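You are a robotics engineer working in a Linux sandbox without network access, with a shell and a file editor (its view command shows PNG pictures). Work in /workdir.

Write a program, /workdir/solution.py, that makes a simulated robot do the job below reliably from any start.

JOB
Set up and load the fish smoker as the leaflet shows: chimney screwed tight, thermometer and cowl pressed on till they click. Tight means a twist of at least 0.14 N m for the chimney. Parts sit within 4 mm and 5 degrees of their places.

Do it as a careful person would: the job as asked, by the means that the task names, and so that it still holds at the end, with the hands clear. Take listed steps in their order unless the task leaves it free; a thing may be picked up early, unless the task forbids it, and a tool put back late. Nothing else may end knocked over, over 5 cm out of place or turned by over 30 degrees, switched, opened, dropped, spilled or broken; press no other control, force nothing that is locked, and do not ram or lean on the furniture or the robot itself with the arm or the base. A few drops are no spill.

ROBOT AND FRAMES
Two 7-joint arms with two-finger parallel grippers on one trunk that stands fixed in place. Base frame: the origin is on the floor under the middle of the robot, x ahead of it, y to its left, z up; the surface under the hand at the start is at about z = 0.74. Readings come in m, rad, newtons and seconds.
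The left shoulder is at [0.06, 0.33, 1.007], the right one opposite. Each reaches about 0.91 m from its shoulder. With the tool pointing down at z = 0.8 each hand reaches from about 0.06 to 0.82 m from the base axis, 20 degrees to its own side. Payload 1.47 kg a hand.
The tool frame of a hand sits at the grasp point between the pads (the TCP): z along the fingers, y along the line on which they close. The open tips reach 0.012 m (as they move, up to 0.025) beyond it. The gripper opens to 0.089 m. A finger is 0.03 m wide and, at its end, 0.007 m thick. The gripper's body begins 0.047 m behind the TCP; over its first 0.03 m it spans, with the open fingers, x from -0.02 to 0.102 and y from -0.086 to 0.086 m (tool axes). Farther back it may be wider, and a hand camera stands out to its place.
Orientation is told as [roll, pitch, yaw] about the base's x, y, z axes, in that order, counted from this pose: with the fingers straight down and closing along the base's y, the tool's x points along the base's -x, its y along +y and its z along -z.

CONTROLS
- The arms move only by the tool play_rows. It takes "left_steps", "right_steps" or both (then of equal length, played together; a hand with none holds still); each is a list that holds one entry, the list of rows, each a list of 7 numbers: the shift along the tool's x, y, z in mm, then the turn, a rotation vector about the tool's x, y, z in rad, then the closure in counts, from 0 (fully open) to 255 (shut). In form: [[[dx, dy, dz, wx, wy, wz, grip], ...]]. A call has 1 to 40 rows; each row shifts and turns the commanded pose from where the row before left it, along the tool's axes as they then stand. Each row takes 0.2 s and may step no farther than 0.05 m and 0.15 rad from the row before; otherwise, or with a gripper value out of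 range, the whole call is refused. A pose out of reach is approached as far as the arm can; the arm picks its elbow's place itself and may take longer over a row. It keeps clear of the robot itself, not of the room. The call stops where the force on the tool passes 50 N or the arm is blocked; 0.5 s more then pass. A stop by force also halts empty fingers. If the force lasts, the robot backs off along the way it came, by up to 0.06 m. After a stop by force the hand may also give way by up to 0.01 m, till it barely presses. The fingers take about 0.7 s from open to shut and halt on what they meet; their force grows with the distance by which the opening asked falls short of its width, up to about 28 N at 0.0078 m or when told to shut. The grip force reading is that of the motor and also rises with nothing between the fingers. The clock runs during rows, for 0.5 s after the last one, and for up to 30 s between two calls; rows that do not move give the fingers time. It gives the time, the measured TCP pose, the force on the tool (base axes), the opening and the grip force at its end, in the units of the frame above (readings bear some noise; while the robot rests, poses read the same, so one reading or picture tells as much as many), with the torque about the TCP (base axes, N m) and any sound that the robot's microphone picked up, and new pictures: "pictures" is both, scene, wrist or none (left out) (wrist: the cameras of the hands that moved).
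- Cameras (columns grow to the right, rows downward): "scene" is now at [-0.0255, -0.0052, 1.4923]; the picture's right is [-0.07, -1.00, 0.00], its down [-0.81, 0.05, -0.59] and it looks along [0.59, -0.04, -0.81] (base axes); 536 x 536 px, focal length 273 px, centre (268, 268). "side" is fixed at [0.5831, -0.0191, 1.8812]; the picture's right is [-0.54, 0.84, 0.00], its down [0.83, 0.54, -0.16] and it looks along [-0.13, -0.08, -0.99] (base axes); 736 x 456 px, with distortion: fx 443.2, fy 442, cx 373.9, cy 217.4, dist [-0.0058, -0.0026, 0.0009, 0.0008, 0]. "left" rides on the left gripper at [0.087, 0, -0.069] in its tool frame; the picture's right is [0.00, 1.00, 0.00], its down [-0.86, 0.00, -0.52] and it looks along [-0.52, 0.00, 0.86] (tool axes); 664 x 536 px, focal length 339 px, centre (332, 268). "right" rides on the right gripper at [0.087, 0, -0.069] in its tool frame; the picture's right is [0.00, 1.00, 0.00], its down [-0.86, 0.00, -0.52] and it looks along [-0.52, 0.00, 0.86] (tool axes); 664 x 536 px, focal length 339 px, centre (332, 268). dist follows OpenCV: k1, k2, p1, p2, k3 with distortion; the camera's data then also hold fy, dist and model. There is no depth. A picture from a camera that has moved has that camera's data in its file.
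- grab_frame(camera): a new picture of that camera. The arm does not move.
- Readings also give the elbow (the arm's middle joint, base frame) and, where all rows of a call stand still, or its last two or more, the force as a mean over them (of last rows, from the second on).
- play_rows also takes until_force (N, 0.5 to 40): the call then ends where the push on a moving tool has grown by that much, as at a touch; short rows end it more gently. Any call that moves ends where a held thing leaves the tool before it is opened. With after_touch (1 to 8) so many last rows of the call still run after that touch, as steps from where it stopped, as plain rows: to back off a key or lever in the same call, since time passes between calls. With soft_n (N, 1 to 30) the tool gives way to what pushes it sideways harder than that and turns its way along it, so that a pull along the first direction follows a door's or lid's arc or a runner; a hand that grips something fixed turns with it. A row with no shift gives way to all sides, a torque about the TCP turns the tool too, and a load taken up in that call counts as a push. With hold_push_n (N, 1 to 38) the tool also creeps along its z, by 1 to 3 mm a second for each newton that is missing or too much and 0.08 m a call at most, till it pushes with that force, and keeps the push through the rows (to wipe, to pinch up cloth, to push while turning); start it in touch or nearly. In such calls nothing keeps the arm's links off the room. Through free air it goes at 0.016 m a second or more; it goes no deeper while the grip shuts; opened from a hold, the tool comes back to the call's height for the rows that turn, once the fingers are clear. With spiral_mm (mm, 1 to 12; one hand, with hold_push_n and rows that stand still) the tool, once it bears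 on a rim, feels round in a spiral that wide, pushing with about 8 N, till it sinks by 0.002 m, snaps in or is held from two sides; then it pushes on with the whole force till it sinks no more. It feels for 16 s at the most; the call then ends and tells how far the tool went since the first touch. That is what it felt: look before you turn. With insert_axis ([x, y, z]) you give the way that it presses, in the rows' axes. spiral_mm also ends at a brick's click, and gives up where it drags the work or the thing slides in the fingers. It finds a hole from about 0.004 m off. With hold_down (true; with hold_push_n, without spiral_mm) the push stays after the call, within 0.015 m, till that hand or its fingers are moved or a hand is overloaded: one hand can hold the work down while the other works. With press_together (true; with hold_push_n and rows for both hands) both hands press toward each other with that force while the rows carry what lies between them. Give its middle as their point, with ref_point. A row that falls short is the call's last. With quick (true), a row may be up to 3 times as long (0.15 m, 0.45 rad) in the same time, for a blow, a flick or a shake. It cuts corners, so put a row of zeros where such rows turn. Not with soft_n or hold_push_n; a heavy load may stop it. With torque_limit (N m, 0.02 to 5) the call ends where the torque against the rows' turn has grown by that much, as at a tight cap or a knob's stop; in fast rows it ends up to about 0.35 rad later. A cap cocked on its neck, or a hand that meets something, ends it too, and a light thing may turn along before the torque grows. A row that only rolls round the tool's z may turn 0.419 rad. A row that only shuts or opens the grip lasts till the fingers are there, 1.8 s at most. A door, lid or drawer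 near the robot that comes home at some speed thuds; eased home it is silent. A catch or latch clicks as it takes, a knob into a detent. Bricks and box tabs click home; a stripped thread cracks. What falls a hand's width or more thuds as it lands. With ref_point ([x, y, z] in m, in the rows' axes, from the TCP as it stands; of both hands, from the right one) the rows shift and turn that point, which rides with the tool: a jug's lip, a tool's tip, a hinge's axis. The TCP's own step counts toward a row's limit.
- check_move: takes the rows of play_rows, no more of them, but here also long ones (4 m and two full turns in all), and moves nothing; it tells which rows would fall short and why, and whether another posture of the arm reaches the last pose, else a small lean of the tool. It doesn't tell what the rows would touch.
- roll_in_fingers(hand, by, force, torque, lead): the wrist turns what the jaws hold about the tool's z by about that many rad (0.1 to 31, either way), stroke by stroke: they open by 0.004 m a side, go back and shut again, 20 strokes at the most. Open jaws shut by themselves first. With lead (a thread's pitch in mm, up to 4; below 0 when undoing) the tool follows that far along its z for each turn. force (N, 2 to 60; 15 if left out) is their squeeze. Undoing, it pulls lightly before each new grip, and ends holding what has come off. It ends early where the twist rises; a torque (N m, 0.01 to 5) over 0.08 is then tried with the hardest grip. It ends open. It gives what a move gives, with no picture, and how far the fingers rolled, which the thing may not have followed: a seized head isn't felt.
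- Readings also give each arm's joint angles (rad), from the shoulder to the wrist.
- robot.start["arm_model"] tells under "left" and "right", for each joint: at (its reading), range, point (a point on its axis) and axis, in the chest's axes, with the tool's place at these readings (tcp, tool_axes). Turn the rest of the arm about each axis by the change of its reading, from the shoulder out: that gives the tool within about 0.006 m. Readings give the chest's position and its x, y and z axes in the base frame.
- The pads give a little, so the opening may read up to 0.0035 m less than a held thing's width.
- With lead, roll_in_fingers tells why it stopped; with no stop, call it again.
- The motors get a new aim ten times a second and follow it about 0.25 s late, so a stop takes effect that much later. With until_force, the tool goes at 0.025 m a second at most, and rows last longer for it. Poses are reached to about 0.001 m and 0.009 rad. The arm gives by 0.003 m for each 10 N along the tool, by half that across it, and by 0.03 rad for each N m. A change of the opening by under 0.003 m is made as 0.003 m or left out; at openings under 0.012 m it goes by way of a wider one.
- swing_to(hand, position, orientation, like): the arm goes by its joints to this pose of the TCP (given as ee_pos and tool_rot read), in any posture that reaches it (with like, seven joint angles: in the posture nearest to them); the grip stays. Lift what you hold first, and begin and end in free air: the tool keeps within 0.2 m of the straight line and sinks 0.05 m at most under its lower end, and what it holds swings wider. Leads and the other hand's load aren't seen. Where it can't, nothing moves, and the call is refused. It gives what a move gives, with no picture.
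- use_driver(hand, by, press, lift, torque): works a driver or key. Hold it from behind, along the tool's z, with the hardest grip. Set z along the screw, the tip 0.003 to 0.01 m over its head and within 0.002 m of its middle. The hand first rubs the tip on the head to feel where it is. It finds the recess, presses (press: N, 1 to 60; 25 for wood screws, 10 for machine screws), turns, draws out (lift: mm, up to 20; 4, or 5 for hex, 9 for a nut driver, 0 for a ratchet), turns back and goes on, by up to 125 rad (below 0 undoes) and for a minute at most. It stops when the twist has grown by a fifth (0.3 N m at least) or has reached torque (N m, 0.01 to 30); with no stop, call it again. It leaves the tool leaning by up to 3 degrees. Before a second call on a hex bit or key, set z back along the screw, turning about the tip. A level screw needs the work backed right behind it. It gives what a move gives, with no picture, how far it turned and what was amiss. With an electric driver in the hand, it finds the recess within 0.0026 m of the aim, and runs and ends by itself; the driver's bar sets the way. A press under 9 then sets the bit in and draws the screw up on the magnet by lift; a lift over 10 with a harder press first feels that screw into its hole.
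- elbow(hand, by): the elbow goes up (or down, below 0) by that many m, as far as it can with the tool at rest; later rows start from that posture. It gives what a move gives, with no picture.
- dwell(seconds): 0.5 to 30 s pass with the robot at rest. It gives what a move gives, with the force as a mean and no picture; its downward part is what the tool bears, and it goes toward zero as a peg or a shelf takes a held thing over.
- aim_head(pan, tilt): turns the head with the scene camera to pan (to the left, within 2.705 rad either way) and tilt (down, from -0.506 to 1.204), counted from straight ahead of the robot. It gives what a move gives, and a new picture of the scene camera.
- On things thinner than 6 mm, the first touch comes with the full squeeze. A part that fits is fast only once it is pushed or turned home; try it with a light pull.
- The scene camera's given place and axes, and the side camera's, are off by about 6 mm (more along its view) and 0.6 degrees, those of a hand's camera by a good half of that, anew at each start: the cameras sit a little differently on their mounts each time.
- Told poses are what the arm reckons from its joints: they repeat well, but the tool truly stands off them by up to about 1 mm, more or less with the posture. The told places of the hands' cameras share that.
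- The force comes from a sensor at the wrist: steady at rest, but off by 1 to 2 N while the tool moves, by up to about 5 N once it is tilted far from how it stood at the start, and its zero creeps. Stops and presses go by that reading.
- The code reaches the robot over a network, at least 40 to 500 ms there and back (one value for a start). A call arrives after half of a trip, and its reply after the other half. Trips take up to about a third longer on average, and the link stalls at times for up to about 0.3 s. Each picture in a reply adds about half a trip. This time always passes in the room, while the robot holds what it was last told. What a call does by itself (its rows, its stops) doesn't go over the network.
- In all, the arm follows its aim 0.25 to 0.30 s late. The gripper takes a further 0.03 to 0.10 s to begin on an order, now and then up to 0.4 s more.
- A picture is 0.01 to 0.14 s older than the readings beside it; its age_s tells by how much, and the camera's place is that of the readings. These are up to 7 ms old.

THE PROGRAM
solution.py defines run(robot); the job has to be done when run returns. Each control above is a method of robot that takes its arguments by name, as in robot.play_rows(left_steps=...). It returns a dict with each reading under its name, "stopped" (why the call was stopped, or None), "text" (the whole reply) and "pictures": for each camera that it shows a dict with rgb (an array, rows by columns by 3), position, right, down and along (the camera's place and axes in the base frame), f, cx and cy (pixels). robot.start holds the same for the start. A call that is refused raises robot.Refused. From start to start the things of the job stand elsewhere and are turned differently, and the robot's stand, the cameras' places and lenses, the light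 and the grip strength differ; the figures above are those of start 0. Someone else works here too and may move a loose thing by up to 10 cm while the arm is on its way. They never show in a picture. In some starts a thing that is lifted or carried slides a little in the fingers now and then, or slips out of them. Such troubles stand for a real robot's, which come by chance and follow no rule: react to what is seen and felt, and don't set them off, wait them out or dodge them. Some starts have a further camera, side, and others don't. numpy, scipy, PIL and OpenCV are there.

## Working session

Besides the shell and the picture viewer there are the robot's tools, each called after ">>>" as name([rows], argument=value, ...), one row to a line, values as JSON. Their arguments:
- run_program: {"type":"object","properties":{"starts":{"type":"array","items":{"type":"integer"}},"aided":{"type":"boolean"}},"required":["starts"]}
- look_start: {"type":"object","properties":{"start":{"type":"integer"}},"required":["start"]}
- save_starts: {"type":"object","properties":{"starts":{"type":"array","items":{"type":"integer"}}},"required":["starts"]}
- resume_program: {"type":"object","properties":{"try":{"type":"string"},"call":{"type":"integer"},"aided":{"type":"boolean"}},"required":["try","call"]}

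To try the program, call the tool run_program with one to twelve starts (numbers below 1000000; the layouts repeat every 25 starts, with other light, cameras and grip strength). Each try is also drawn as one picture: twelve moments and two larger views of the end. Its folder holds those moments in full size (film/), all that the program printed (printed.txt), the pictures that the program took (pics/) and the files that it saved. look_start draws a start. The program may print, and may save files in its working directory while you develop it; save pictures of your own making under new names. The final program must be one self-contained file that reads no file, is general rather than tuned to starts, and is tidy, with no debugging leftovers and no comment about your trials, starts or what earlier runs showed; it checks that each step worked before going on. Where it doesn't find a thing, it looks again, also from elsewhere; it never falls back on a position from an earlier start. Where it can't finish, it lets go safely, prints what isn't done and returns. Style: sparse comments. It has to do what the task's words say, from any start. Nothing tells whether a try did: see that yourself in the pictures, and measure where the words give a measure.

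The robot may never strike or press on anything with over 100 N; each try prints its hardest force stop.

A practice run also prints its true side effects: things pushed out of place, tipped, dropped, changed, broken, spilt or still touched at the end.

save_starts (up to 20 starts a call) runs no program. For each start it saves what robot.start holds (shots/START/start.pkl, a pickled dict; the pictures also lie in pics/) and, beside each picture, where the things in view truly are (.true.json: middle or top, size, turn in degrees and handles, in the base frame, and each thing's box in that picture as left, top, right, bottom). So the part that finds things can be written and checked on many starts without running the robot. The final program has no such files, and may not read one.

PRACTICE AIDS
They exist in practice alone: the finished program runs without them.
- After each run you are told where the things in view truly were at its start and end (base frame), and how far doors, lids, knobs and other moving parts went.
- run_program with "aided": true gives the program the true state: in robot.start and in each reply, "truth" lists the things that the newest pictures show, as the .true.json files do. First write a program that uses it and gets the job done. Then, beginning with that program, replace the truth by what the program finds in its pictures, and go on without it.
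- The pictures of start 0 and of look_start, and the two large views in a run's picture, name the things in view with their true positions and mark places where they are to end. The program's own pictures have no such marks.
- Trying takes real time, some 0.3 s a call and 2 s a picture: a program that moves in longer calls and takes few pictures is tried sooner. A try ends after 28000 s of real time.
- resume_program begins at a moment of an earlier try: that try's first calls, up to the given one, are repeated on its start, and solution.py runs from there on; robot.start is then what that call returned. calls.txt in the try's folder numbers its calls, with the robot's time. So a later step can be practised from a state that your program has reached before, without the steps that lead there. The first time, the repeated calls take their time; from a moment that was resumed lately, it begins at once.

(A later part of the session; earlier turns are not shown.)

>>> run_program(starts=[139,140,141,142,144,154,174])

```text
start 139: the program ran to its end; ended at 1211 s after 570 calls; force stops 0; side effects: none; picture: runs/041_start139/film.png
truly, at the start (base frame, m): fire box middle [0.647, -0.143, 0.767], turned -91.0 degrees; drip plate middle [0.496, 0.199, 0.766], turned 104.0 degrees; smoke chamber middle [0.692, -0.461, 0.811], turned -97.0 degrees; wood chip pan middle [0.488, 0.06, 0.755], turned -91.0 degrees; wood chip pan middle [0.569, 0.059, 0.755], turned -91.0 degrees; sprat rod middle [0.696, 0.24, 0.81], turned -91.0 degrees; salmon rod middle [0.695, 0.076, 0.814], turned -91.0 degrees; sprat rod middle [0.696, 0.199, 0.81], turned -91.0 degrees; sprat rod middle [0.695, 0.158, 0.81], turned -91.0 degrees; salmon rod middle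 [0.694, 0.036, 0.814], turned -91.0 degrees; sprat rod middle [0.695, 0.117, 0.81], turned -91.0 degrees; smoker lid middle [0.522, -0.439, 0.764], turned -97.0 degrees; thermometer middle [0.544, -0.105, 0.762], turned 40.0 degrees; chimney middle [0.442, -0.139, 0.769], turned 122.0 degrees; chimney cowl middle [0.475, -0.254, 0.761], turned 91.0 degrees; fittings holder middle [0.46, -0.14, 0.763], turned -93.0 degrees
truly, at the end (base frame, m): fire box middle [0.647, -0.143, 0.767], turned -91.0 degrees; drip plate middle [0.648, -0.141, 0.791], turned 89.0 degrees; smoke chamber middle [0.647, -0.142, 0.852], turned -91.0 degrees; wood chip pan middle [0.647, -0.173, 0.76], turned 89.0 degrees; wood chip pan middle [0.646, -0.111, 0.76], turned -91.0 degrees; sprat rod middle [0.648, -0.063, 0.86], turned -91.0 degrees; salmon rod middle [0.648, -0.095, 0.864], turned -91.0 degrees; sprat rod middle [0.648, -0.127, 0.86], turned -91.0 degrees; sprat rod middle [0.647, -0.158, 0.86], turned -91.0 degrees; salmon rod middle [0.647, -0.19, 0.864], turned -91.0 degrees; sprat rod middle [0.647, -0.222, 0.86], turned -91.0 degrees; smoker lid middle [0.646, -0.142, 0.935], turned -91.0 degrees; thermometer middle [0.648, -0.078, 0.928], turned -39.0 degrees; chimney middle [0.645, -0.21, 0.95], turned -82.0 degrees; chimney cowl middle [0.645, -0.21, 0.981], turned -180.0 degrees
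The smoker is set up and loaded.

start 140: the program ran to its end; ended at 1095 s after 528 calls; force stops 0; side effects: none; picture: runs/041_start140/film.png
truly, at the start (base frame, m): fire box middle [0.633, -0.136, 0.767], turned -86.0 degrees; drip plate middle [0.524, 0.295, 0.765], turned -74.0 degrees; smoke chamber middle [0.716, -0.433, 0.811], turned -91.0 degrees; wood chip pan middle [0.507, 0.066, 0.755], turned -89.0 degrees; wood chip pan middle [0.589, 0.067, 0.755], turned -89.0 degrees; sprat rod middle [0.712, 0.251, 0.81], turned -89.0 degrees; salmon rod middle [0.714, 0.087, 0.814], turned -89.0 degrees; sprat rod middle [0.712, 0.21, 0.81], turned -89.0 degrees; sprat rod middle [0.713, 0.169, 0.81], turned -89.0 degrees; salmon rod middle [0.714, 0.046, 0.814], turned -89.0 degrees; sprat rod middle [0.713, 0.128, 0.81], turned -89.0 degrees; smoker lid middle [0.544, -0.43, 0.764], turned -91.0 degrees; thermometer middle [0.476, -0.072, 0.778], turned -90.0 degrees; chimney middle [0.476, -0.14, 0.778], turned -90.0 degrees; chimney cowl middle [0.451, -0.253, 0.761], turned -45.0 degrees; fittings holder middle [0.476, -0.14, 0.763], turned -90.0 degrees
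truly, at the end (base frame, m): fire box middle [0.633, -0.136, 0.767], turned -86.0 degrees; drip plate middle [0.634, -0.136, 0.791], turned -85.0 degrees; smoke chamber middle [0.633, -0.137, 0.852], turned -86.0 degrees; wood chip pan middle [0.635, -0.168, 0.76], turned -86.0 degrees; wood chip pan middle [0.631, -0.105, 0.76], turned -86.0 degrees; sprat rod middle [0.628, -0.057, 0.86], turned -86.0 degrees; salmon rod middle [0.637, -0.185, 0.864], turned -86.0 degrees; sprat rod middle [0.633, -0.121, 0.86], turned -86.0 degrees; sprat rod middle [0.635, -0.153, 0.86], turned -86.0 degrees; salmon rod middle [0.631, -0.09, 0.864], turned -86.0 degrees; sprat rod middle [0.639, -0.217, 0.86], turned -86.0 degrees; smoker lid middle [0.633, -0.137, 0.935], turned -86.0 degrees; thermometer middle [0.629, -0.073, 0.928], turned -177.0 degrees; chimney middle [0.638, -0.205, 0.95], turned -146.0 degrees; chimney cowl middle [0.638, -0.205, 0.981], turned 136.0 degrees
The smoker is set up and loaded.

start 141: the program ran to its end; ended at 1217 s after 540 calls; force stops 0; side effects: none; picture: runs/041_start141/film.png
truly, at the start (base frame, m): fire box middle [0.637, -0.193, 0.767], turned -89.0 degrees; drip plate middle [0.526, 0.162, 0.765], turned -90.0 degrees; smoke chamber middle [0.687, -0.479, 0.811], turned -84.0 degrees; wood chip pan middle [0.466, 0.023, 0.755], turned -93.0 degrees; wood chip pan middle [0.548, 0.018, 0.755], turned -93.0 degrees; sprat rod middle [0.684, 0.193, 0.81], turned -93.0 degrees; salmon rod middle [0.674, 0.029, 0.814], turned -93.0 degrees; sprat rod middle [0.681, 0.152, 0.81], turned -93.0 degrees; sprat rod middle [0.679, 0.111, 0.81], turned -93.0 degrees; salmon rod middle [0.671,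 -0.012, 0.814], turned -93.0 degrees; sprat rod middle [0.676, 0.07, 0.81], turned -93.0 degrees; smoker lid middle [0.516, -0.497, 0.764], turned -84.0 degrees; thermometer middle [0.433, -0.102, 0.762], turned 66.0 degrees; chimney middle [0.501, -0.146, 0.769], turned 165.0 degrees; chimney cowl middle [0.509, -0.297, 0.761], turned 82.0 degrees; fittings holder middle [0.476, -0.19, 0.763], turned -90.0 degrees
truly, at the end (base frame, m): fire box middle [0.637, -0.193, 0.767], turned -89.0 degrees; drip plate middle [0.637, -0.192, 0.791], turned -89.0 degrees; smoke chamber middle [0.636, -0.194, 0.852], turned -89.0 degrees; wood chip pan middle [0.636, -0.162, 0.76], turned -89.0 degrees; wood chip pan middle [0.638, -0.224, 0.76], turned 91.0 degrees; sprat rod middle [0.635, -0.114, 0.86], turned -88.0 degrees; salmon rod middle [0.639, -0.241, 0.864], turned -89.0 degrees; sprat rod middle [0.635, -0.177, 0.86], turned -89.0 degrees; sprat rod middle [0.637, -0.21, 0.86], turned -89.0 degrees; salmon rod middle [0.636, -0.146, 0.864], turned -88.0 degrees; sprat rod middle [0.639, -0.273, 0.86], turned -89.0 degrees; smoker lid middle [0.637, -0.194, 0.935], turned -89.0 degrees; thermometer middle [0.636, -0.13, 0.928], turned 8.0 degrees; chimney middle [0.638, -0.262, 0.95], turned 37.0 degrees; chimney cowl middle [0.638, -0.262, 0.981], turned 59.0 degrees
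The smoker is set up and loaded.

start 142: the program ran to its end; ended at 1525 s after 726 calls; force stops 0; side effects: none; picture: runs/041_start142/film.png
truly, at the start (base frame, m): fire box middle [0.655, -0.154, 0.767], turned -91.0 degrees; drip plate middle [0.498, 0.218, 0.765], turned 133.0 degrees; smoke chamber middle [0.71, -0.456, 0.811], turned -91.0 degrees; wood chip pan middle [0.491, 0.068, 0.755], turned -89.0 degrees; wood chip pan middle [0.573, 0.07, 0.755], turned -89.0 degrees; sprat rod middle [0.693, 0.256, 0.81], turned -89.0 degrees; salmon rod middle [0.697, 0.092, 0.814], turned -89.0 degrees; sprat rod middle [0.694, 0.215, 0.81], turned -89.0 degrees; sprat rod middle [0.695, 0.174, 0.81], turned -89.0 degrees; salmon rod middle [0.698, 0.051, 0.814], turned -89.0 degrees; sprat rod middle [0.696, 0.133, 0.81], turned -89.0 degrees; smoker lid middle [0.538, -0.452, 0.764], turned -91.0 degrees; thermometer middle [0.413, -0.09, 0.762], turned 100.0 degrees; chimney middle [0.502, -0.134, 0.778], turned -92.0 degrees; chimney cowl middle [0.474, -0.21, 0.766], turned 75.0 degrees; shrimp jar middle [0.573, 0.878, 0.762], turned -80.0 degrees
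truly, at the end (base frame, m): fire box middle [0.655, -0.154, 0.767], turned -91.0 degrees; drip plate middle [0.656, -0.153, 0.791], turned -91.0 degrees; smoke chamber middle [0.655, -0.154, 0.852], turned -91.0 degrees; wood chip pan middle [0.655, -0.185, 0.76], turned -91.0 degrees; wood chip pan middle [0.655, -0.123, 0.76], turned -91.0 degrees; sprat rod middle [0.658, -0.074, 0.86], turned -91.0 degrees; salmon rod middle [0.657, -0.106, 0.864], turned -91.0 degrees; sprat rod middle [0.656, -0.139, 0.86], turned -91.0 degrees; sprat rod middle [0.655, -0.17, 0.86], turned -91.0 degrees; salmon rod middle [0.654, -0.201, 0.864], turned -91.0 degrees; sprat rod middle [0.654, -0.234, 0.86], turned -91.0 degrees; smoker lid middle [0.656, -0.154, 0.935], turned -91.0 degrees; thermometer middle [0.657, -0.09, 0.928], turned -11.0 degrees; chimney middle [0.654, -0.222, 0.95], turned 27.0 degrees; chimney cowl middle [0.654, -0.222, 0.981], turned 133.0 degrees
Trying again: the right hand was held up: stopped in row 6 (right hand): the held thing left the tool; the commanded pose is now the measured one.
Trying again: the wood chip pan does not go down into its place.
Trying again: the left hand was held up: stopped in row 5 (left hand): the held thing left the tool; the commanded pose is now the measured one.
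The smoker is set up and loaded.

start 144: the program ran to its end; ended at 1197 s after 565 calls; force stops 0; side effects: none; picture: runs/041_start144/film.png
truly, at the start (base frame, m): fire box middle [0.662, -0.138, 0.767], turned 24.0 degrees; drip plate middle [0.534, 0.241, 0.765], turned 96.0 degrees; smoke chamber middle [0.711, -0.464, 0.811], turned -91.0 degrees; wood chip pan middle [0.48, 0.074, 0.755], turned -89.0 degrees; wood chip pan middle [0.562, 0.075, 0.755], turned -89.0 degrees; sprat rod middle [0.685, 0.259, 0.81], turned -89.0 degrees; salmon rod middle [0.687, 0.095, 0.814], turned -89.0 degrees; sprat rod middle [0.685, 0.218, 0.81], turned -89.0 degrees; sprat rod middle [0.686, 0.177, 0.81], turned -89.0 degrees; salmon rod middle [0.687, 0.054, 0.814], turned -89.0 degrees; sprat rod middle [0.686, 0.136, 0.81], turned -89.0 degrees; smoker lid middle [0.539, -0.461, 0.764], turned -91.0 degrees; thermometer middle [0.466, -0.1, 0.778], turned -91.0 degrees; chimney middle [0.438, -0.162, 0.769], turned 1.0 degrees; chimney cowl middle [0.447, -0.247, 0.766], turned -122.0 degrees; rod stand middle [0.601, 0.156, 0.792], turned -89.0 degrees
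truly, at the end (base frame, m): fire box middle [0.662, -0.138, 0.767], turned 24.0 degrees; drip plate middle [0.663, -0.138, 0.791], turned 24.0 degrees; smoke chamber middle [0.662, -0.138, 0.852], turned -156.0 degrees; wood chip pan middle [0.69, -0.126, 0.76], turned -156.0 degrees; wood chip pan middle [0.634, -0.15, 0.76], turned -156.0 degrees; sprat rod middle [0.589, -0.17, 0.86], turned -156.0 degrees; salmon rod middle [0.618, -0.156, 0.864], turned -156.0 degrees; sprat rod middle [0.736, -0.106, 0.86], turned -157.0 degrees; sprat rod middle [0.677, -0.132, 0.86], turned -156.0 degrees; salmon rod middle [0.706, -0.118, 0.864], turned -156.0 degrees; sprat rod middle [0.648, -0.144, 0.86], turned -156.0 degrees; smoker lid middle [0.662, -0.137, 0.935], turned -157.0 degrees; thermometer middle [0.721, -0.112, 0.928], turned 53.0 degrees; chimney middle [0.6, -0.164, 0.95], turned 25.0 degrees; chimney cowl middle [0.6, -0.164, 0.981], turned -73.0 degrees
The smoker is set up and loaded.

start 154: the program ran to its end; ended at 1356 s after 654 calls; force stops 0; side effects: none; picture: runs/041_start154/film.png
truly, at the start (base frame, m): fire box middle [0.61, -0.04, 0.767], turned 81.0 degrees; drip plate middle [0.491, 0.364, 0.766], turned 167.0 degrees; smoke chamber middle [0.646, -0.356, 0.811], turned -93.0 degrees; wood chip pan middle [0.456, 0.17, 0.755], turned -88.0 degrees; wood chip pan middle [0.542, 0.192, 0.755], turned 52.0 degrees; sprat rod middle [0.656, 0.36, 0.81], turned -88.0 degrees; salmon rod middle [0.662, 0.196, 0.814], turned -88.0 degrees; sprat rod middle [0.657, 0.319, 0.81], turned -88.0 degrees; sprat rod middle [0.659, 0.278, 0.81], turned -88.0 degrees; salmon rod middle [0.663, 0.155, 0.814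], turned -88.0 degrees; sprat rod middle [0.66, 0.237, 0.81], turned -88.0 degrees; smoker lid middle [0.475, -0.347, 0.764], turned -93.0 degrees; thermometer middle [0.393, 0.039, 0.762], turned 93.0 degrees; chimney middle [0.397, -0.052, 0.763], turned -37.0 degrees; chimney cowl middle [0.467, -0.158, 0.761], turned -132.0 degrees; fittings holder middle [0.436, -0.05, 0.763], turned -85.0 degrees
truly, at the end (base frame, m): fire box middle [0.61, -0.04, 0.767], turned 81.0 degrees; drip plate middle [0.611, -0.041, 0.791], turned -99.0 degrees; smoke chamber middle [0.61, -0.041, 0.852], turned -99.0 degrees; wood chip pan middle [0.615, -0.009, 0.76], turned -99.0 degrees; wood chip pan middle [0.606, -0.071, 0.76], turned -98.0 degrees; sprat rod middle [0.598, -0.121, 0.86], turned -99.0 degrees; salmon rod middle [0.603, -0.089, 0.864], turned -99.0 degrees; sprat rod middle [0.622, 0.037, 0.86], turned -99.0 degrees; sprat rod middle [0.613, -0.026, 0.86], turned -99.0 degrees; salmon rod middle [0.617, 0.006, 0.864], turned -99.0 degrees; sprat rod middle [0.608, -0.058, 0.86], turned -99.0 degrees; smoker lid middle [0.609, -0.041, 0.935], turned -99.0 degrees; thermometer middle [0.619, 0.022, 0.928], turned -157.0 degrees; chimney middle [0.599, -0.108, 0.95], turned -136.0 degrees; chimney cowl middle [0.599, -0.108, 0.981], turned -41.0 degrees; smoker tray middle [0.559, -0.351, 0.746], turned -93.0 degrees
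Trying again: the smoke chamber does not go down into its place.
The smoker is set up and loaded.

start 174: the program ran to its end; ended at 1123 s after 595 calls; force stops 0; side effects: none; picture: runs/041_start174/film.png
truly, at the start (base frame, m): fire box middle [0.585, -0.027, 0.767], turned -91.0 degrees; drip plate middle [0.469, 0.349, 0.766], turned -146.0 degrees; smoke chamber middle [0.641, -0.338, 0.811], turned -89.0 degrees; wood chip pan middle [0.449, 0.152, 0.755], turned 7.0 degrees; wood chip pan middle [0.523, 0.177, 0.755], turned -90.0 degrees; sprat rod middle [0.647, 0.36, 0.81], turned -90.0 degrees; salmon rod middle [0.648, 0.196, 0.814], turned -90.0 degrees; sprat rod middle [0.647, 0.319, 0.81], turned -90.0 degrees; sprat rod middle [0.647, 0.278, 0.81], turned -90.0 degrees; salmon rod middle [0.648, 0.155, 0.814], turned -90.0 degrees; sprat rod middle [0.648, 0.237, 0.81], turned -90.0 degrees; smoker lid middle [0.469, -0.342, 0.764], turned -89.0 degrees; thermometer middle [0.472, 0.104, 0.752], turned 129.0 degrees; chimney middle [0.418, -0.046, 0.778], turned -99.0 degrees; chimney cowl middle [0.432, -0.115, 0.766], turned -81.0 degrees; fittings holder middle [0.418, -0.046, 0.763], turned -99.0 degrees
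truly, at the end (base frame, m): fire box middle [0.585, -0.027, 0.767], turned -91.0 degrees; drip plate middle [0.585, -0.028, 0.791], turned -91.0 degrees; smoke chamber middle [0.607, -0.21, 0.842], turned -95.0 degrees; wood chip pan middle [0.586, 0.004, 0.76], turned -91.0 degrees; wood chip pan middle [0.585, -0.058, 0.76], turned 89.0 degrees; sprat rod middle [0.647, 0.36, 0.81], turned -90.0 degrees; salmon rod middle [0.648, 0.196, 0.814], turned -90.0 degrees; sprat rod middle [0.647, 0.319, 0.81], turned -90.0 degrees; sprat rod middle [0.647, 0.278, 0.81], turned -90.0 degrees; salmon rod middle [0.648, 0.155, 0.814], turned -90.0 degrees; sprat rod middle [0.648, 0.237, 0.81], turned -90.0 degrees; smoker lid middle [0.469, -0.342, 0.764], turned -89.0 degrees; thermometer middle [0.472, 0.104, 0.752], turned 129.0 degrees; chimney middle [0.418, -0.046, 0.778], turned -99.0 degrees; chimney cowl middle [0.432, -0.115, 0.766], turned -81.0 degrees; smoker tray middle [0.554, -0.34, 0.746], turned -89.0 degrees
Trying again: the smoke chamber does not sit in the fingers as it should.
Trying again: the right hand was held up: stopped in row 9 (right hand): the held thing left the tool; the commanded pose is now the measured one.
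Trying again: the smoke chamber is not where it was.
Trying again: the smoke chamber is not where it was.
Trying again: the smoke chamber is not where it was.
Giving up: the smoke chamber is not where it was.
Not done: smoke chamber, smoker lid, sprat rod, sprat rod, sprat rod, sprat rod, salmon rod, salmon rod, chimney, thermometer, chimney cowl
```

```bash
cd /workdir; ls; ls runs/041_start174 | head -100; wc -l src/*; cat runs/041_start174/printed.txt | tail -30
```

```text
dev
mk.sh
pics
runs
shots
show.py
solution.py
src
src_v1
src_v2
src_v3
src_v4
start0
calls.txt
ck_070_survey.pkl
ck_103_wood_chip_pan.pkl
ck_159_wood_chip_pan.pkl
ck_187_drip_plate.pkl
ck_240_survey.pkl
ck_333_survey.pkl
ck_417_survey.pkl
ck_501_survey.pkl
ck_585_survey.pkl
f001_study_chimney.jpg
f002_study_thermometer.jpg
f003_study_cowl.jpg
f004_fit_pan.jpg
f005_glance_pan.jpg
f006_held_pan.jpg
f007_fit_box.jpg
f008_held_pan.jpg
f009_fit_box.jpg
f010_fit_box.jpg
f011_fit_pan.jpg
f012_fit_pan.jpg
f013_glance_pan.jpg
f014_fit_pan.jpg
f015_glance_pan.jpg
f016_held_pan.jpg
f017_fit_box.jpg
f018_held_pan.jpg
f019_fit_box.jpg
f020_fit_box.jpg
f021_fit_pan.jpg
f022_fit_plate.jpg
f023_glance_plate.jpg
f024_held_plate.jpg
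f025_fit_box.jpg
f026_held_plate.jpg
f027_fit_box.jpg
f028_fit_box.jpg
f029_fit_plate.jpg
f030_fit_chamber.jpg
f031_glance_chamber.jpg
f032_held_chamber.jpg
f033_fit_chamber.jpg
f034_glance_chamber.jpg
f035_fit_chamber.jpg
f036_fit_chamber.jpg
f037_fit_chamber.jpg
f038_fit_chamber.jpg
film
film.png
fits.pkl
log.txt
pics
printed.txt
solution.py
texts.txt
   83 src/00_head.py
  215 src/20_see.py
  147 src/25_search.py
   69 src/30_gripper.py
  165 src/35_arm.py
  190 src/40_parts.py
   59 src/60_plan.py
   53 src/65_find.py
  260 src/70_job.py
  320 src/80_work.py
  173 src/90_run.py
 1734 total
Trying again: the smoke chamber does not sit in the fingers as it should.
Trying again: the right hand was held up: stopped in row 9 (right hand): the held thing left the tool; the commanded pose is now the measured one.
Trying again: the smoke chamber is not where it was.
Trying again: the smoke chamber is not where it was.
Trying again: the smoke chamber is not where it was.
Giving up: the smoke chamber is not where it was.
Not done: smoke chamber, smoker lid, sprat rod, sprat rod, sprat rod, sprat rod, salmon rod, salmon rod, chimney, thermometer, chimney cowl
```

```bash
cd /workdir; cat src/80_work.py
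```

```text
# ---------------------------------------------------------------- looking, picking and placing

SEATED = (4, 4, 2, 0.6, 0.6, 2)
NUDGES = [(0, 0), (0, 0), (-2, 0), (2, 0), (0, 2), (0, -2)]
WIDE_NUDGES = [(-5, 0), (5, 0), (-8, 0), (8, 0)]


class Worker(Scene):
    def travel(self, hand, goal):
        path = self.way(hand, goal)
        if path is None and not hand.load:
            self.park(hand)
            path = self.way(hand, goal)
        if path is None:
            raise Trouble(f"the {hand.name} hand has no clear way")
        hand.follow(path)

    def park(self, hand):
        """Draws the hand up and in, and swings it to its rest from there."""
        if norm(hand.pose - hand.rest) < 5 and not hand.twisted():
            return
        wrist = (backed(hand.pose, 250)[:3, 3] - hand.chain.shoulder) * [1, 1, 0]
        inward = -unit(wrist) * max(0, norm(wrist) - 440)
        if norm((hand.pose - self.other(hand).pose)[:2, 3]) < 200:
            inward = inward + 130 * hand.side * Y
        high = shifted(hand.pose, inward + Z * max(0, 1070 - hand.pose[2, 3]))
        with contextlib.suppress(Trouble):
            hand.follow(self.way(hand, high) or [hand.pose])
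        if norm(hand.pose - high) > 10:
            hand.play(hand.rows([shifted(backed(hand.pose, 20), 30 * Z), high], 20), until_force=10)
        hand.swing(hand.rest)

    def use(self, hand):
        self.park(self.other(hand))
        if hand.twisted():
            self.park(hand)

    def tour(self, hand, stops):
        views = []
        for T in stops:
            if norm(hand.pose - T) > 1:
                self.travel(hand, T)
            views.append(hand.look())
        return views

    def overview(self, shift):
        views = []
        for hand, (outer, inner) in zip(self.hands, ((280, 20), (-450, -170))):
            self.park(self.other(hand))
            self.park(hand)
            hand.open(89)
            shots = []
            for x, y, z, lean in ((500, outer, 1150, 30), (500, inner, 1150, 30), (430, inner, 1050, 25)):
                self.travel(hand, tool(np.add((x, y, z), shift), 0, rad(lean)))
                shots.append(hand.picture())
            if hand.mount is None:
                hand.mount = find_mount([hand.robot.start["pictures"][hand.name], *map(first, shots)])
            views += [hand.view(*shot) for shot in shots]
        return views

    def survey(self, *sought):
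        """Looks over the table, again and from elsewhere till the parts sought have shown."""
        top = [part for part in (self.plate, self.chamber, self.lid) if part.done][-1:] or [self.box]
        unseen = top + [part for part in self.large[1:] if not part.done]
        for shift in ((0, 0, 0), (-50, 50, 20), (40, 30, -25)):
            with contextlib.suppress(Trouble):
                atlas = Atlas(self.overview(shift))
                unseen = [part for part in unseen if not self.locate(atlas, part)]
                if self.box.local is None or self.stand.local is None:
                    continue
                if all(rod.local is None for rod in self.rods):
                    self.hang_rods(atlas.views)
                sought = [part for part in sought if (part in unseen if part in self.large else not self.seek(atlas, part))]
                if not sought:
                    return

    def seek(self, atlas, part):
        """Goes up close to the places where a small part may be till it is sure how the part lies."""
        centres = self.suspects(atlas, part)
        best, part.local = (None, LIKELY if part.round else SURE), None
        for centre in centres:
            with contextlib.suppress(Trouble):
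                hand, poses = self.viewpoints(centre)
                self.use(hand)
                views = self.tour(hand, poses)
                found = find_loose(views, part, centre, self.things())
                self.log("study", part, views, *found)
                best = max(best, found, key=second)
            if best[1] > SURE:
                break
        part.set(best[0], None)
        return part.local is not None

    def refit(self, part, views, *spreads, **how):
        T, score = best_fit(views, part.shape, part.pose, spreads, self.things(part, *[h.load for h in self.hands]), **how)
        self.log("fit", part, views, T, score)
        if score < SEEN:
            raise Trouble(f"the {part.name} is not where it was")
        part.set(T, part.on)

    def refit_base(self, part, views):
        part.base.level()
        self.refit(part.base, views, SEATED)

    def refit_held(self, hand, view):
        """Measures the load, which may have slid down or turned between the pads. One picture tells little
        of how far away a small part is."""
        part = hand.load
        pads, spreads = hand.pads(), [(0.1, 0.05, 7, 0.3, 0.5, 0.3), (5, 0.15, 8, 0.3, 8, 0.4)]
        if part.round:
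            pads = frame(pads[:3, 3], pads[:3, 3] - view.eye, pads[:3, 1])
            spreads = [(3, 0.2, 0.25, 2, 5, 2), (7, 0.2, 5, 4, 12, 4)]
        elif part is self.chamber:
            spreads = [(0.1, 0.05, 1.5, 4, 0.5, 0.3), (5, 0.15, 8, 4, 8, 0.4)]
        T, score = best_fit([view], part.shape, part.pose, spreads, self.things(part), inv(part.pose) @ pads)
        self.log("held", part, [view], T, score)
        if score < SEEN:
            raise Trouble(f"the {part.name} does not sit in the fingers as it should")
        part.set(T, hand)

    def sight(self, hand, stop):
        """Views from the stop and from a pose beside it, whichever is nearer first."""
        asides = np.array([shifted(stop @ pose(v), 15 * Z) for v in (40 * Y, -40 * Y, -40 * X, 40 * X)])
        cost = rate(hand.chain, asides, [hand.opening] * 4, self.obstacles(), 0, 6)
        stops = [asides[cost.argmin()]] * int(cost.min() < np.inf) + [stop]
        return self.tour(hand, stops[::-1] if norm(hand.pose - stop) < 5 else stops)

    def glance(self, hand, part, grip, *spreads):
        """Comes close to the grip; gives the part's pose as it shows from there, and how well that fits."""
        other = self.other(hand)
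        self.travel(hand, backed(part.pose @ grip.pose, HOVER))
        hand.move(backed(part.pose @ grip.pose, APPROACH))
        view, hiding = hand.look(), self.things(part) + [(Balls(gripper_balls(other.opening)), other.pose)]
        found = best_fit([view], part.shape, part.pose, [(3, 3, 2, 2, 2, 0), *spreads], hiding)
        self.log("glance", part, [view], *found)
        return found

    def grasp(self, hand, part, grip):
        goal = part.pose @ grip.pose
        hand.move(backed(goal, APPROACH))
        if hand.feel(goal, 6, 4) < max(2.5, grip.bite - 4):
            if self.state["stopped"]:
                hand.move(backed(hand.pose, 1.5))
            short = (inv(hand.pose) @ goal)[2, 3]
            hand.shut()
            self.log("grip", part, hand, short)
            if max(grip.width - 4.5, 1.5) < hand.opening < grip.width + 2.5:
                hand.load, hand.origin, hand.width = part, (part.pose, part.on), hand.opening
                part.set(hand.pose @ pose(short * Z) @ inv(grip.pose), hand)
                return
            hand.open(grip.wide)
        part.failed.append(goal)
        hand.move(backed(goal, HOVER))
        raise Trouble(f"the fingers did not get round the {part.name}")

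    def let_go(self, hand, on):
        part = hand.load
        if part.on is hand:
            part.set(part.pose, on)
        hand.open(hand.width + 2 * RELEASE + 2)
        hand.load = None
        hand.move(backed(hand.pose, CLEAR), slack=CLEAR - 18)

    def pick(self, part):
        """Takes the part up; gives the hand that can seat it, or None if there is none."""
        measured = None
        for _ in range(4):
            cost, hand, grip = self.choose(part, self.hands)
            if measured not in (None, hand):
                _, hand, grip = min((cost + 3, hand, grip), self.choose(part, [measured]), key=first)
            if hand is None:
                return None
            self.use(hand)
            hand.open(grip.wide)
            if measured is hand:
                if self.glance(hand, part, grip)[1] < SEEN:
                    hand.move(backed(hand.pose, HOVER - APPROACH))
                    raise Trouble(f"the {part.name} has moved")
                self.grasp(hand, part, grip)
                if part not in self.rods:
                    self.clear_rails(hand)
                elif angle(part.pose[:3, 2], Z) > rad(8):
                    self.draw_out(hand)
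                return self.hand_over(hand) if grip in part.holds else hand
            if part is self.lid and part.base and part.misfit()[0] > 50:
                self.refit_base(part, self.sight(hand, backed(part.seat @ grip.pose, HOVER)))
            self.refit(part, self.sight(hand, backed(part.pose @ grip.pose, HOVER)), part.spread)
            measured = hand
        raise Trouble(f"no hand suits the {part.name}")

    def hand_over(self, giver):
        part, taker = giver.load, self.other(giver)
        _, goal, grip = self.meeting(giver, part, inv(part.local))
        if goal is None:
            raise Trouble(f"the hands cannot meet with the {part.name}")
        self.travel(giver, goal)
        with contextlib.suppress(Trouble):
            self.refit_held(giver, giver.look())
        taker.open(grip.wide)
        T, score = self.glance(taker, part, grip, (7, 7, 6, 10, 10, 0))
        if score > FOUND:
            part.set(T, giver)
        self.grasp(taker, part, grip)
        taker.origin = pose(giver.origin[0][:3, 3] + 10 * Z), None
        self.let_go(giver, None)
        self.park(giver)
        return taker

    def measure(self, hand, views):
        """Measures the load and what takes it; the lid hides the chamber, which is measured beforehand."""
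        views.append(hand.look())
        self.refit_held(hand, views[-1])
        if hand.load is not self.lid:
            self.refit_base(hand.load, views)

    def clear_rails(self, hand):
        """Draws a load that lies under the rod stand out to the open side, so that it can be lifted."""
        part, outward = hand.load, -self.stand.pose[:3, 1]
        rim = np.pad(part.shape.edges[:, :3], ((0, 0), (0, 1)))
        overhead = [(p.shape, p.pose) for p in (self.stand, *self.rods) if p.local is not None and not p.done]
        for way in np.arange(0, 100, 10)[:, None] * outward:
            if clearance([shifted(part.pose, way + up * Z) for up in range(28, 110, 6)], rim, overhead).min() > 6:
                if way.any():
                    hand.origin = shifted(part.pose, way), None
                    hand.move(shifted(hand.pose, 28 * Z), shifted(hand.pose, 28 * Z + way))
                return

    def draw_out(self, hand):
        """Lifts a rod that has fallen askew gently; if it was caught under a rail before, it is turned aside first."""
        start, rod = hand.pose, hand.load
        turned = pose(start[:3, 3], 0.35 * (-1, 0, 1)[rod.setbacks % 3] * Z) @ pose(turn=start[:3, :3])
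        hand.play(hand.rows([turned, shifted(turned, 100 * rod.pose[:3, 2])], 5, 0.03), until_force=5, soft_n=1)
        if hand.pose[2, 3] < start[2, 3] + 60:
            hand.move(start)
            self.let_go(hand, None)
            raise Trouble("the rod is caught")

    def carry(self, hand):
        """Carries the load to the entry of its seat; gives the slant of the way in."""
        part = hand.load
        for _, _, turn, slant in self.puts(hand, part, [Held(hand)]):
            path = self.way(hand, part.above(part.rise, slant) @ turn @ inv(part.local))
            if path:
                part.local = part.local @ inv(turn)
                hand.follow(path)
                return slant
        raise Trouble(f"the {part.name} has no way to its place")

    def enter(self, hand, slant):
        """Takes the load from the entry to just above its seat."""
        part = hand.load
        entry = part.above(part.rise, slant) @ inv(part.local)
        hand.move(entry)
        if hand.feel(part.above(part.near) @ inv(part.local), 10, 5) > 6:
            hand.move(entry)
            raise Trouble(f"the {part.name} catches on its way in")

    def wiggle(self, hand, aim):
        """Circles and twists the load lightly on its rim, so that it sinks in."""
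        seat, turns = hand.load.seat, np.linspace(0, 2 * np.pi, 30)
        sizes = np.sqrt(np.abs(np.sin(turns / 2)))
        steps = [flat(2.5 * s * np.sin(3 * a), 2.5 * s * np.cos(3 * a), -1.5, rad(1.2) * s * np.sin(2 * a)) for a, s in zip(turns, sizes)]
        hand.play(hand.rows([seat @ step @ inv(seat) @ aim for step in steps]) + hand.still(2))

    def lower(self, hand):
        """Takes the load to its seat and down till it rests; tries to either side where it catches on an edge."""
        part, views = hand.load, []
        nudges, yielding = (NUDGES + WIDE_NUDGES, {"soft_n": 1}) if part is self.thermometer else (NUDGES, {})
        slant = self.carry(hand)
        self.measure(hand, views)
        self.enter(hand, slant)
        for x, y in nudges:
            self.measure(hand, views)
            aim, views = part.seat @ inv(part.local), []
            pads = aim @ inv(hand.pose) @ hand.pads()
            aim = shifted(aim, pads[:3, :2] @ (x, y))
            hand.move(shifted(aim, (part.near - 2) * Z))
            hand.feel(shifted(aim, -6 * Z), 10 if part.round else 6, 1.2, **yielding)
            self.log("down", part, hand, aim)
            for _ in range(3 * (part in (self.lid, self.chimney))):
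                if hand.holds() and hand.pose[2, 3] - aim[2, 3] > part.rest + 1.1:
                    self.wiggle(hand, shifted(aim, part.rest * Z))
                    self.log("down", part, hand, aim)
            if not hand.holds():
                raise Trouble(f"the {part.name} left the fingers")
            if hand.pose[2, 3] - aim[2, 3] < part.proud:
                return
            hand.move(shifted(aim, (part.near + 3) * Z))
        raise Trouble(f"the {part.name} does not go down into its place")

    def set_down(self, hand):
        """Takes the load to a seat that leaves it room all round."""
        self.enter(hand, self.carry(hand))
        hand.feel(hand.load.above(-20) @ inv(hand.load.local), 6, 1.5)

    def put_back(self, hand):
        """Stands the load where it came from, or failing that on whatever is below it."""
        part, (T, on) = hand.load, hand.origin
        try:
            with part.bound_for(T, None):
                self.set_down(hand)
        except Trouble:
            if hand.holds():
                hand.feel(shifted(hand.pose, -350 * Z), 6, 4)
        if hand.holds():
            part.set(part.pose, on)

    def empty(self, hand):
        """Frees the hand. A load that has slipped out is first looked for at the nearer end of its way."""
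        part = hand.load
        hand.play(hand.still(4))
        if hand.holds():
            with contextlib.suppress(Trouble):
                self.park(self.other(hand))
            self.put_back(hand)
        if not hand.holds():
            part.set(*min(hand.origin, (part.seat, part.base), key=lambda end: norm((end[0] - part.pose)[:2, 3])))
        self.let_go(hand, None)
```

```bash
cd /workdir; cat src/90_run.py
```

```text
# ---------------------------------------------------------------- the job

TWIST = 0.21


class Job(Worker):
    def tighten(self, hand):
        """Turns on in small steps; tells whether the wrist has come to bear the twist."""
        idle = hand.read("wrist_torque")[2]
        hand.shut()
        for _ in range(45):
            hand.play([[0, 0, 0, 0, 0, 0.015, hand.grip]] + hand.still(2))
            self.log("twist", hand.load, round(hand.read("wrist_torque")[2] - idle, 2))
            if hand.read("wrist_torque")[2] - idle > TWIST - 0.02:
                return hand.holds()
        return False

    def screw(self, hand):
        """Runs the chimney down its thread; if it binds early or does not come tight, it is taken out again."""
        rolled = 0
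        for _ in range(3):
            stopped = hand.call("roll_in_fingers", hand=hand.name, by=20, force=20, torque=TWIST, lead=2)
            rolled += abs(self.state["fingers rolled"])
            self.log("roll", hand.load, rolled, hand.pose[:3, 3], stopped)
            if stopped:
                break
        if rolled < 3 * np.pi or not self.tighten(hand):
            for _ in range(2):
                if hand.call("roll_in_fingers", hand=hand.name, by=-20, force=20, lead=-2):
                    break
            hand.shut()
            raise Trouble("the chimney does not come tight")
        self.chimney.fasten()

    def press(self, part):
        """Presses on the fitting with the shut fingertips till it clicks."""
        hand, goal = self.pressing(part)
        self.use(hand)
        hand.shut()
        self.travel(hand, shifted(goal, 28 * Z))
        for force in (30, 38):
            hand.feel(shifted(goal, -40 * Z), force, 1.5, soft_n=3)
            self.log("down", part, hand, goal)
            if self.state["sounds"] & {"snap", "click"}:
                part.fasten()
            if part.done or hand.pose[2, 3] < goal[2, 3] - 5:
                break
        hand.move(shifted(goal, CLEAR * Z))
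        if not part.done:
            raise Trouble(f"the {part.name} does not click")

    def check(self, hand, part):
        views = self.sight(hand, hand.pose)
        part.level()
        if part not in (self.chamber, self.lid):
            with contextlib.suppress(Trouble):
                self.refit_base(part, views)
        self.refit(part, views, (3, 3, 1, 1, 1, 2), (5, 5, 10, 6, 6, 4), lead=0.025)
        aside, raised, turned = part.misfit()
        self.log("misfit", part, part.misfit())
        if aside > 3.5 or raised > 4 or turned > 4.5:
            raise Trouble(f"the {part.name} sits {aside:.1f} mm aside, {raised:.1f} mm high and {turned:.1f} degrees off")
        part.done = True

    def shift(self, part, earlier=()):
        """Moves the part to a stopover, if there is one."""
        spot = self.stopover(part, earlier)
        if spot:
            with part.bound_for(*spot):
                hand = self.pick(part)
                if hand:
                    (self.lower if part.base else self.set_down)(hand)
                    self.let_go(hand, part.base)
            if part.round:
                self.find(part)

    def make_room(self):
        """Moves aside the fittings that the smoker would wall in."""
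        for i, part in enumerate(self.fittings):
            earlier = [self.chamber, self.lid, *self.fittings[:i]]
            with foreseen(earlier):
                walled_in = part.local is not None and self.choose(part, self.hands)[0] > 11
            if walled_in:
                with contextlib.suppress(Trouble):
                    self.shift(part, earlier)
                self.free_hands()

    def fetch(self, part):
        """Takes the part up, by way of a stopover where no single grip gets it to its seat."""
        hand = self.pick(part)
        if hand is None:
            self.shift(part)
            hand = self.pick(part)
        if hand is None:
            raise Trouble(f"no grip takes the {part.name} to its place")
        return hand

    def seat(self, part):
        hand = self.fetch(part)
        self.state["sounds"] = set()
        self.lower(hand)
        if part is self.chimney:
            self.screw(hand)
        self.let_go(hand, part.base)
        if not part.round:
            self.check(hand, part)
        elif not part.done:
            self.press(part)

    def free_hands(self):
        for hand in self.hands:
            if hand.load:
                with contextlib.suppress(Trouble):
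                    self.empty(hand)

    def find(self, *parts):
        self.survey(*parts)
        for part in parts:
            if part.local is None:
                raise Trouble(f"the {part.name} is nowhere to be seen")

    def fit_in(self, *parts):
        """Seats the parts one by one; one that keeps failing waits for the others."""
        unknown = [part for part in (self.box, self.stand, *parts) if part.local is None]
        if unknown:
            self.find(*unknown)
        queue = self.share(parts) if len(parts) > 1 else list(parts)
        while queue:
            part = queue[0]
            try:
                if part.setbacks:
                    self.find(part)
                self.seat(part)
            except Trouble as trouble:
                part.setbacks += 3 if part.local is None else 1
                if part.setbacks >= 6:
                    raise
                print(f"Trying again: {trouble}.")
                self.free_hands()
                if part.setbacks % 2 == 0:
                    queue.append(queue.pop(0))
            queue = [part for part in queue if not part.done]

    def assemble(self):
        self.survey(*self.large, *self.fittings)
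        self.fit_in(*self.pans)
        self.fit_in(self.plate)
        self.make_room()
        self.fit_in(self.chamber)
        self.fit_in(*self.sprats)
        self.fit_in(*self.salmon)
        self.fit_in(self.lid)
        self.survey(*self.fittings)
        for part in self.fittings:
            self.fit_in(part)

    def run(self):
        try:
            self.assemble()
        except Exception as trouble:
            print(f"Giving up: {trouble}.")
            self.free_hands()
        for hand in self.hands[::-1]:
            with contextlib.suppress(Trouble):
                self.park(hand)
        left = [part.name for part in self.parts if part.grips and not part.done]
        print("Not done: " + ", ".join(left) if left else "The smoker is set up and loaded.")


def run(robot):
    Job(robot).run()
```

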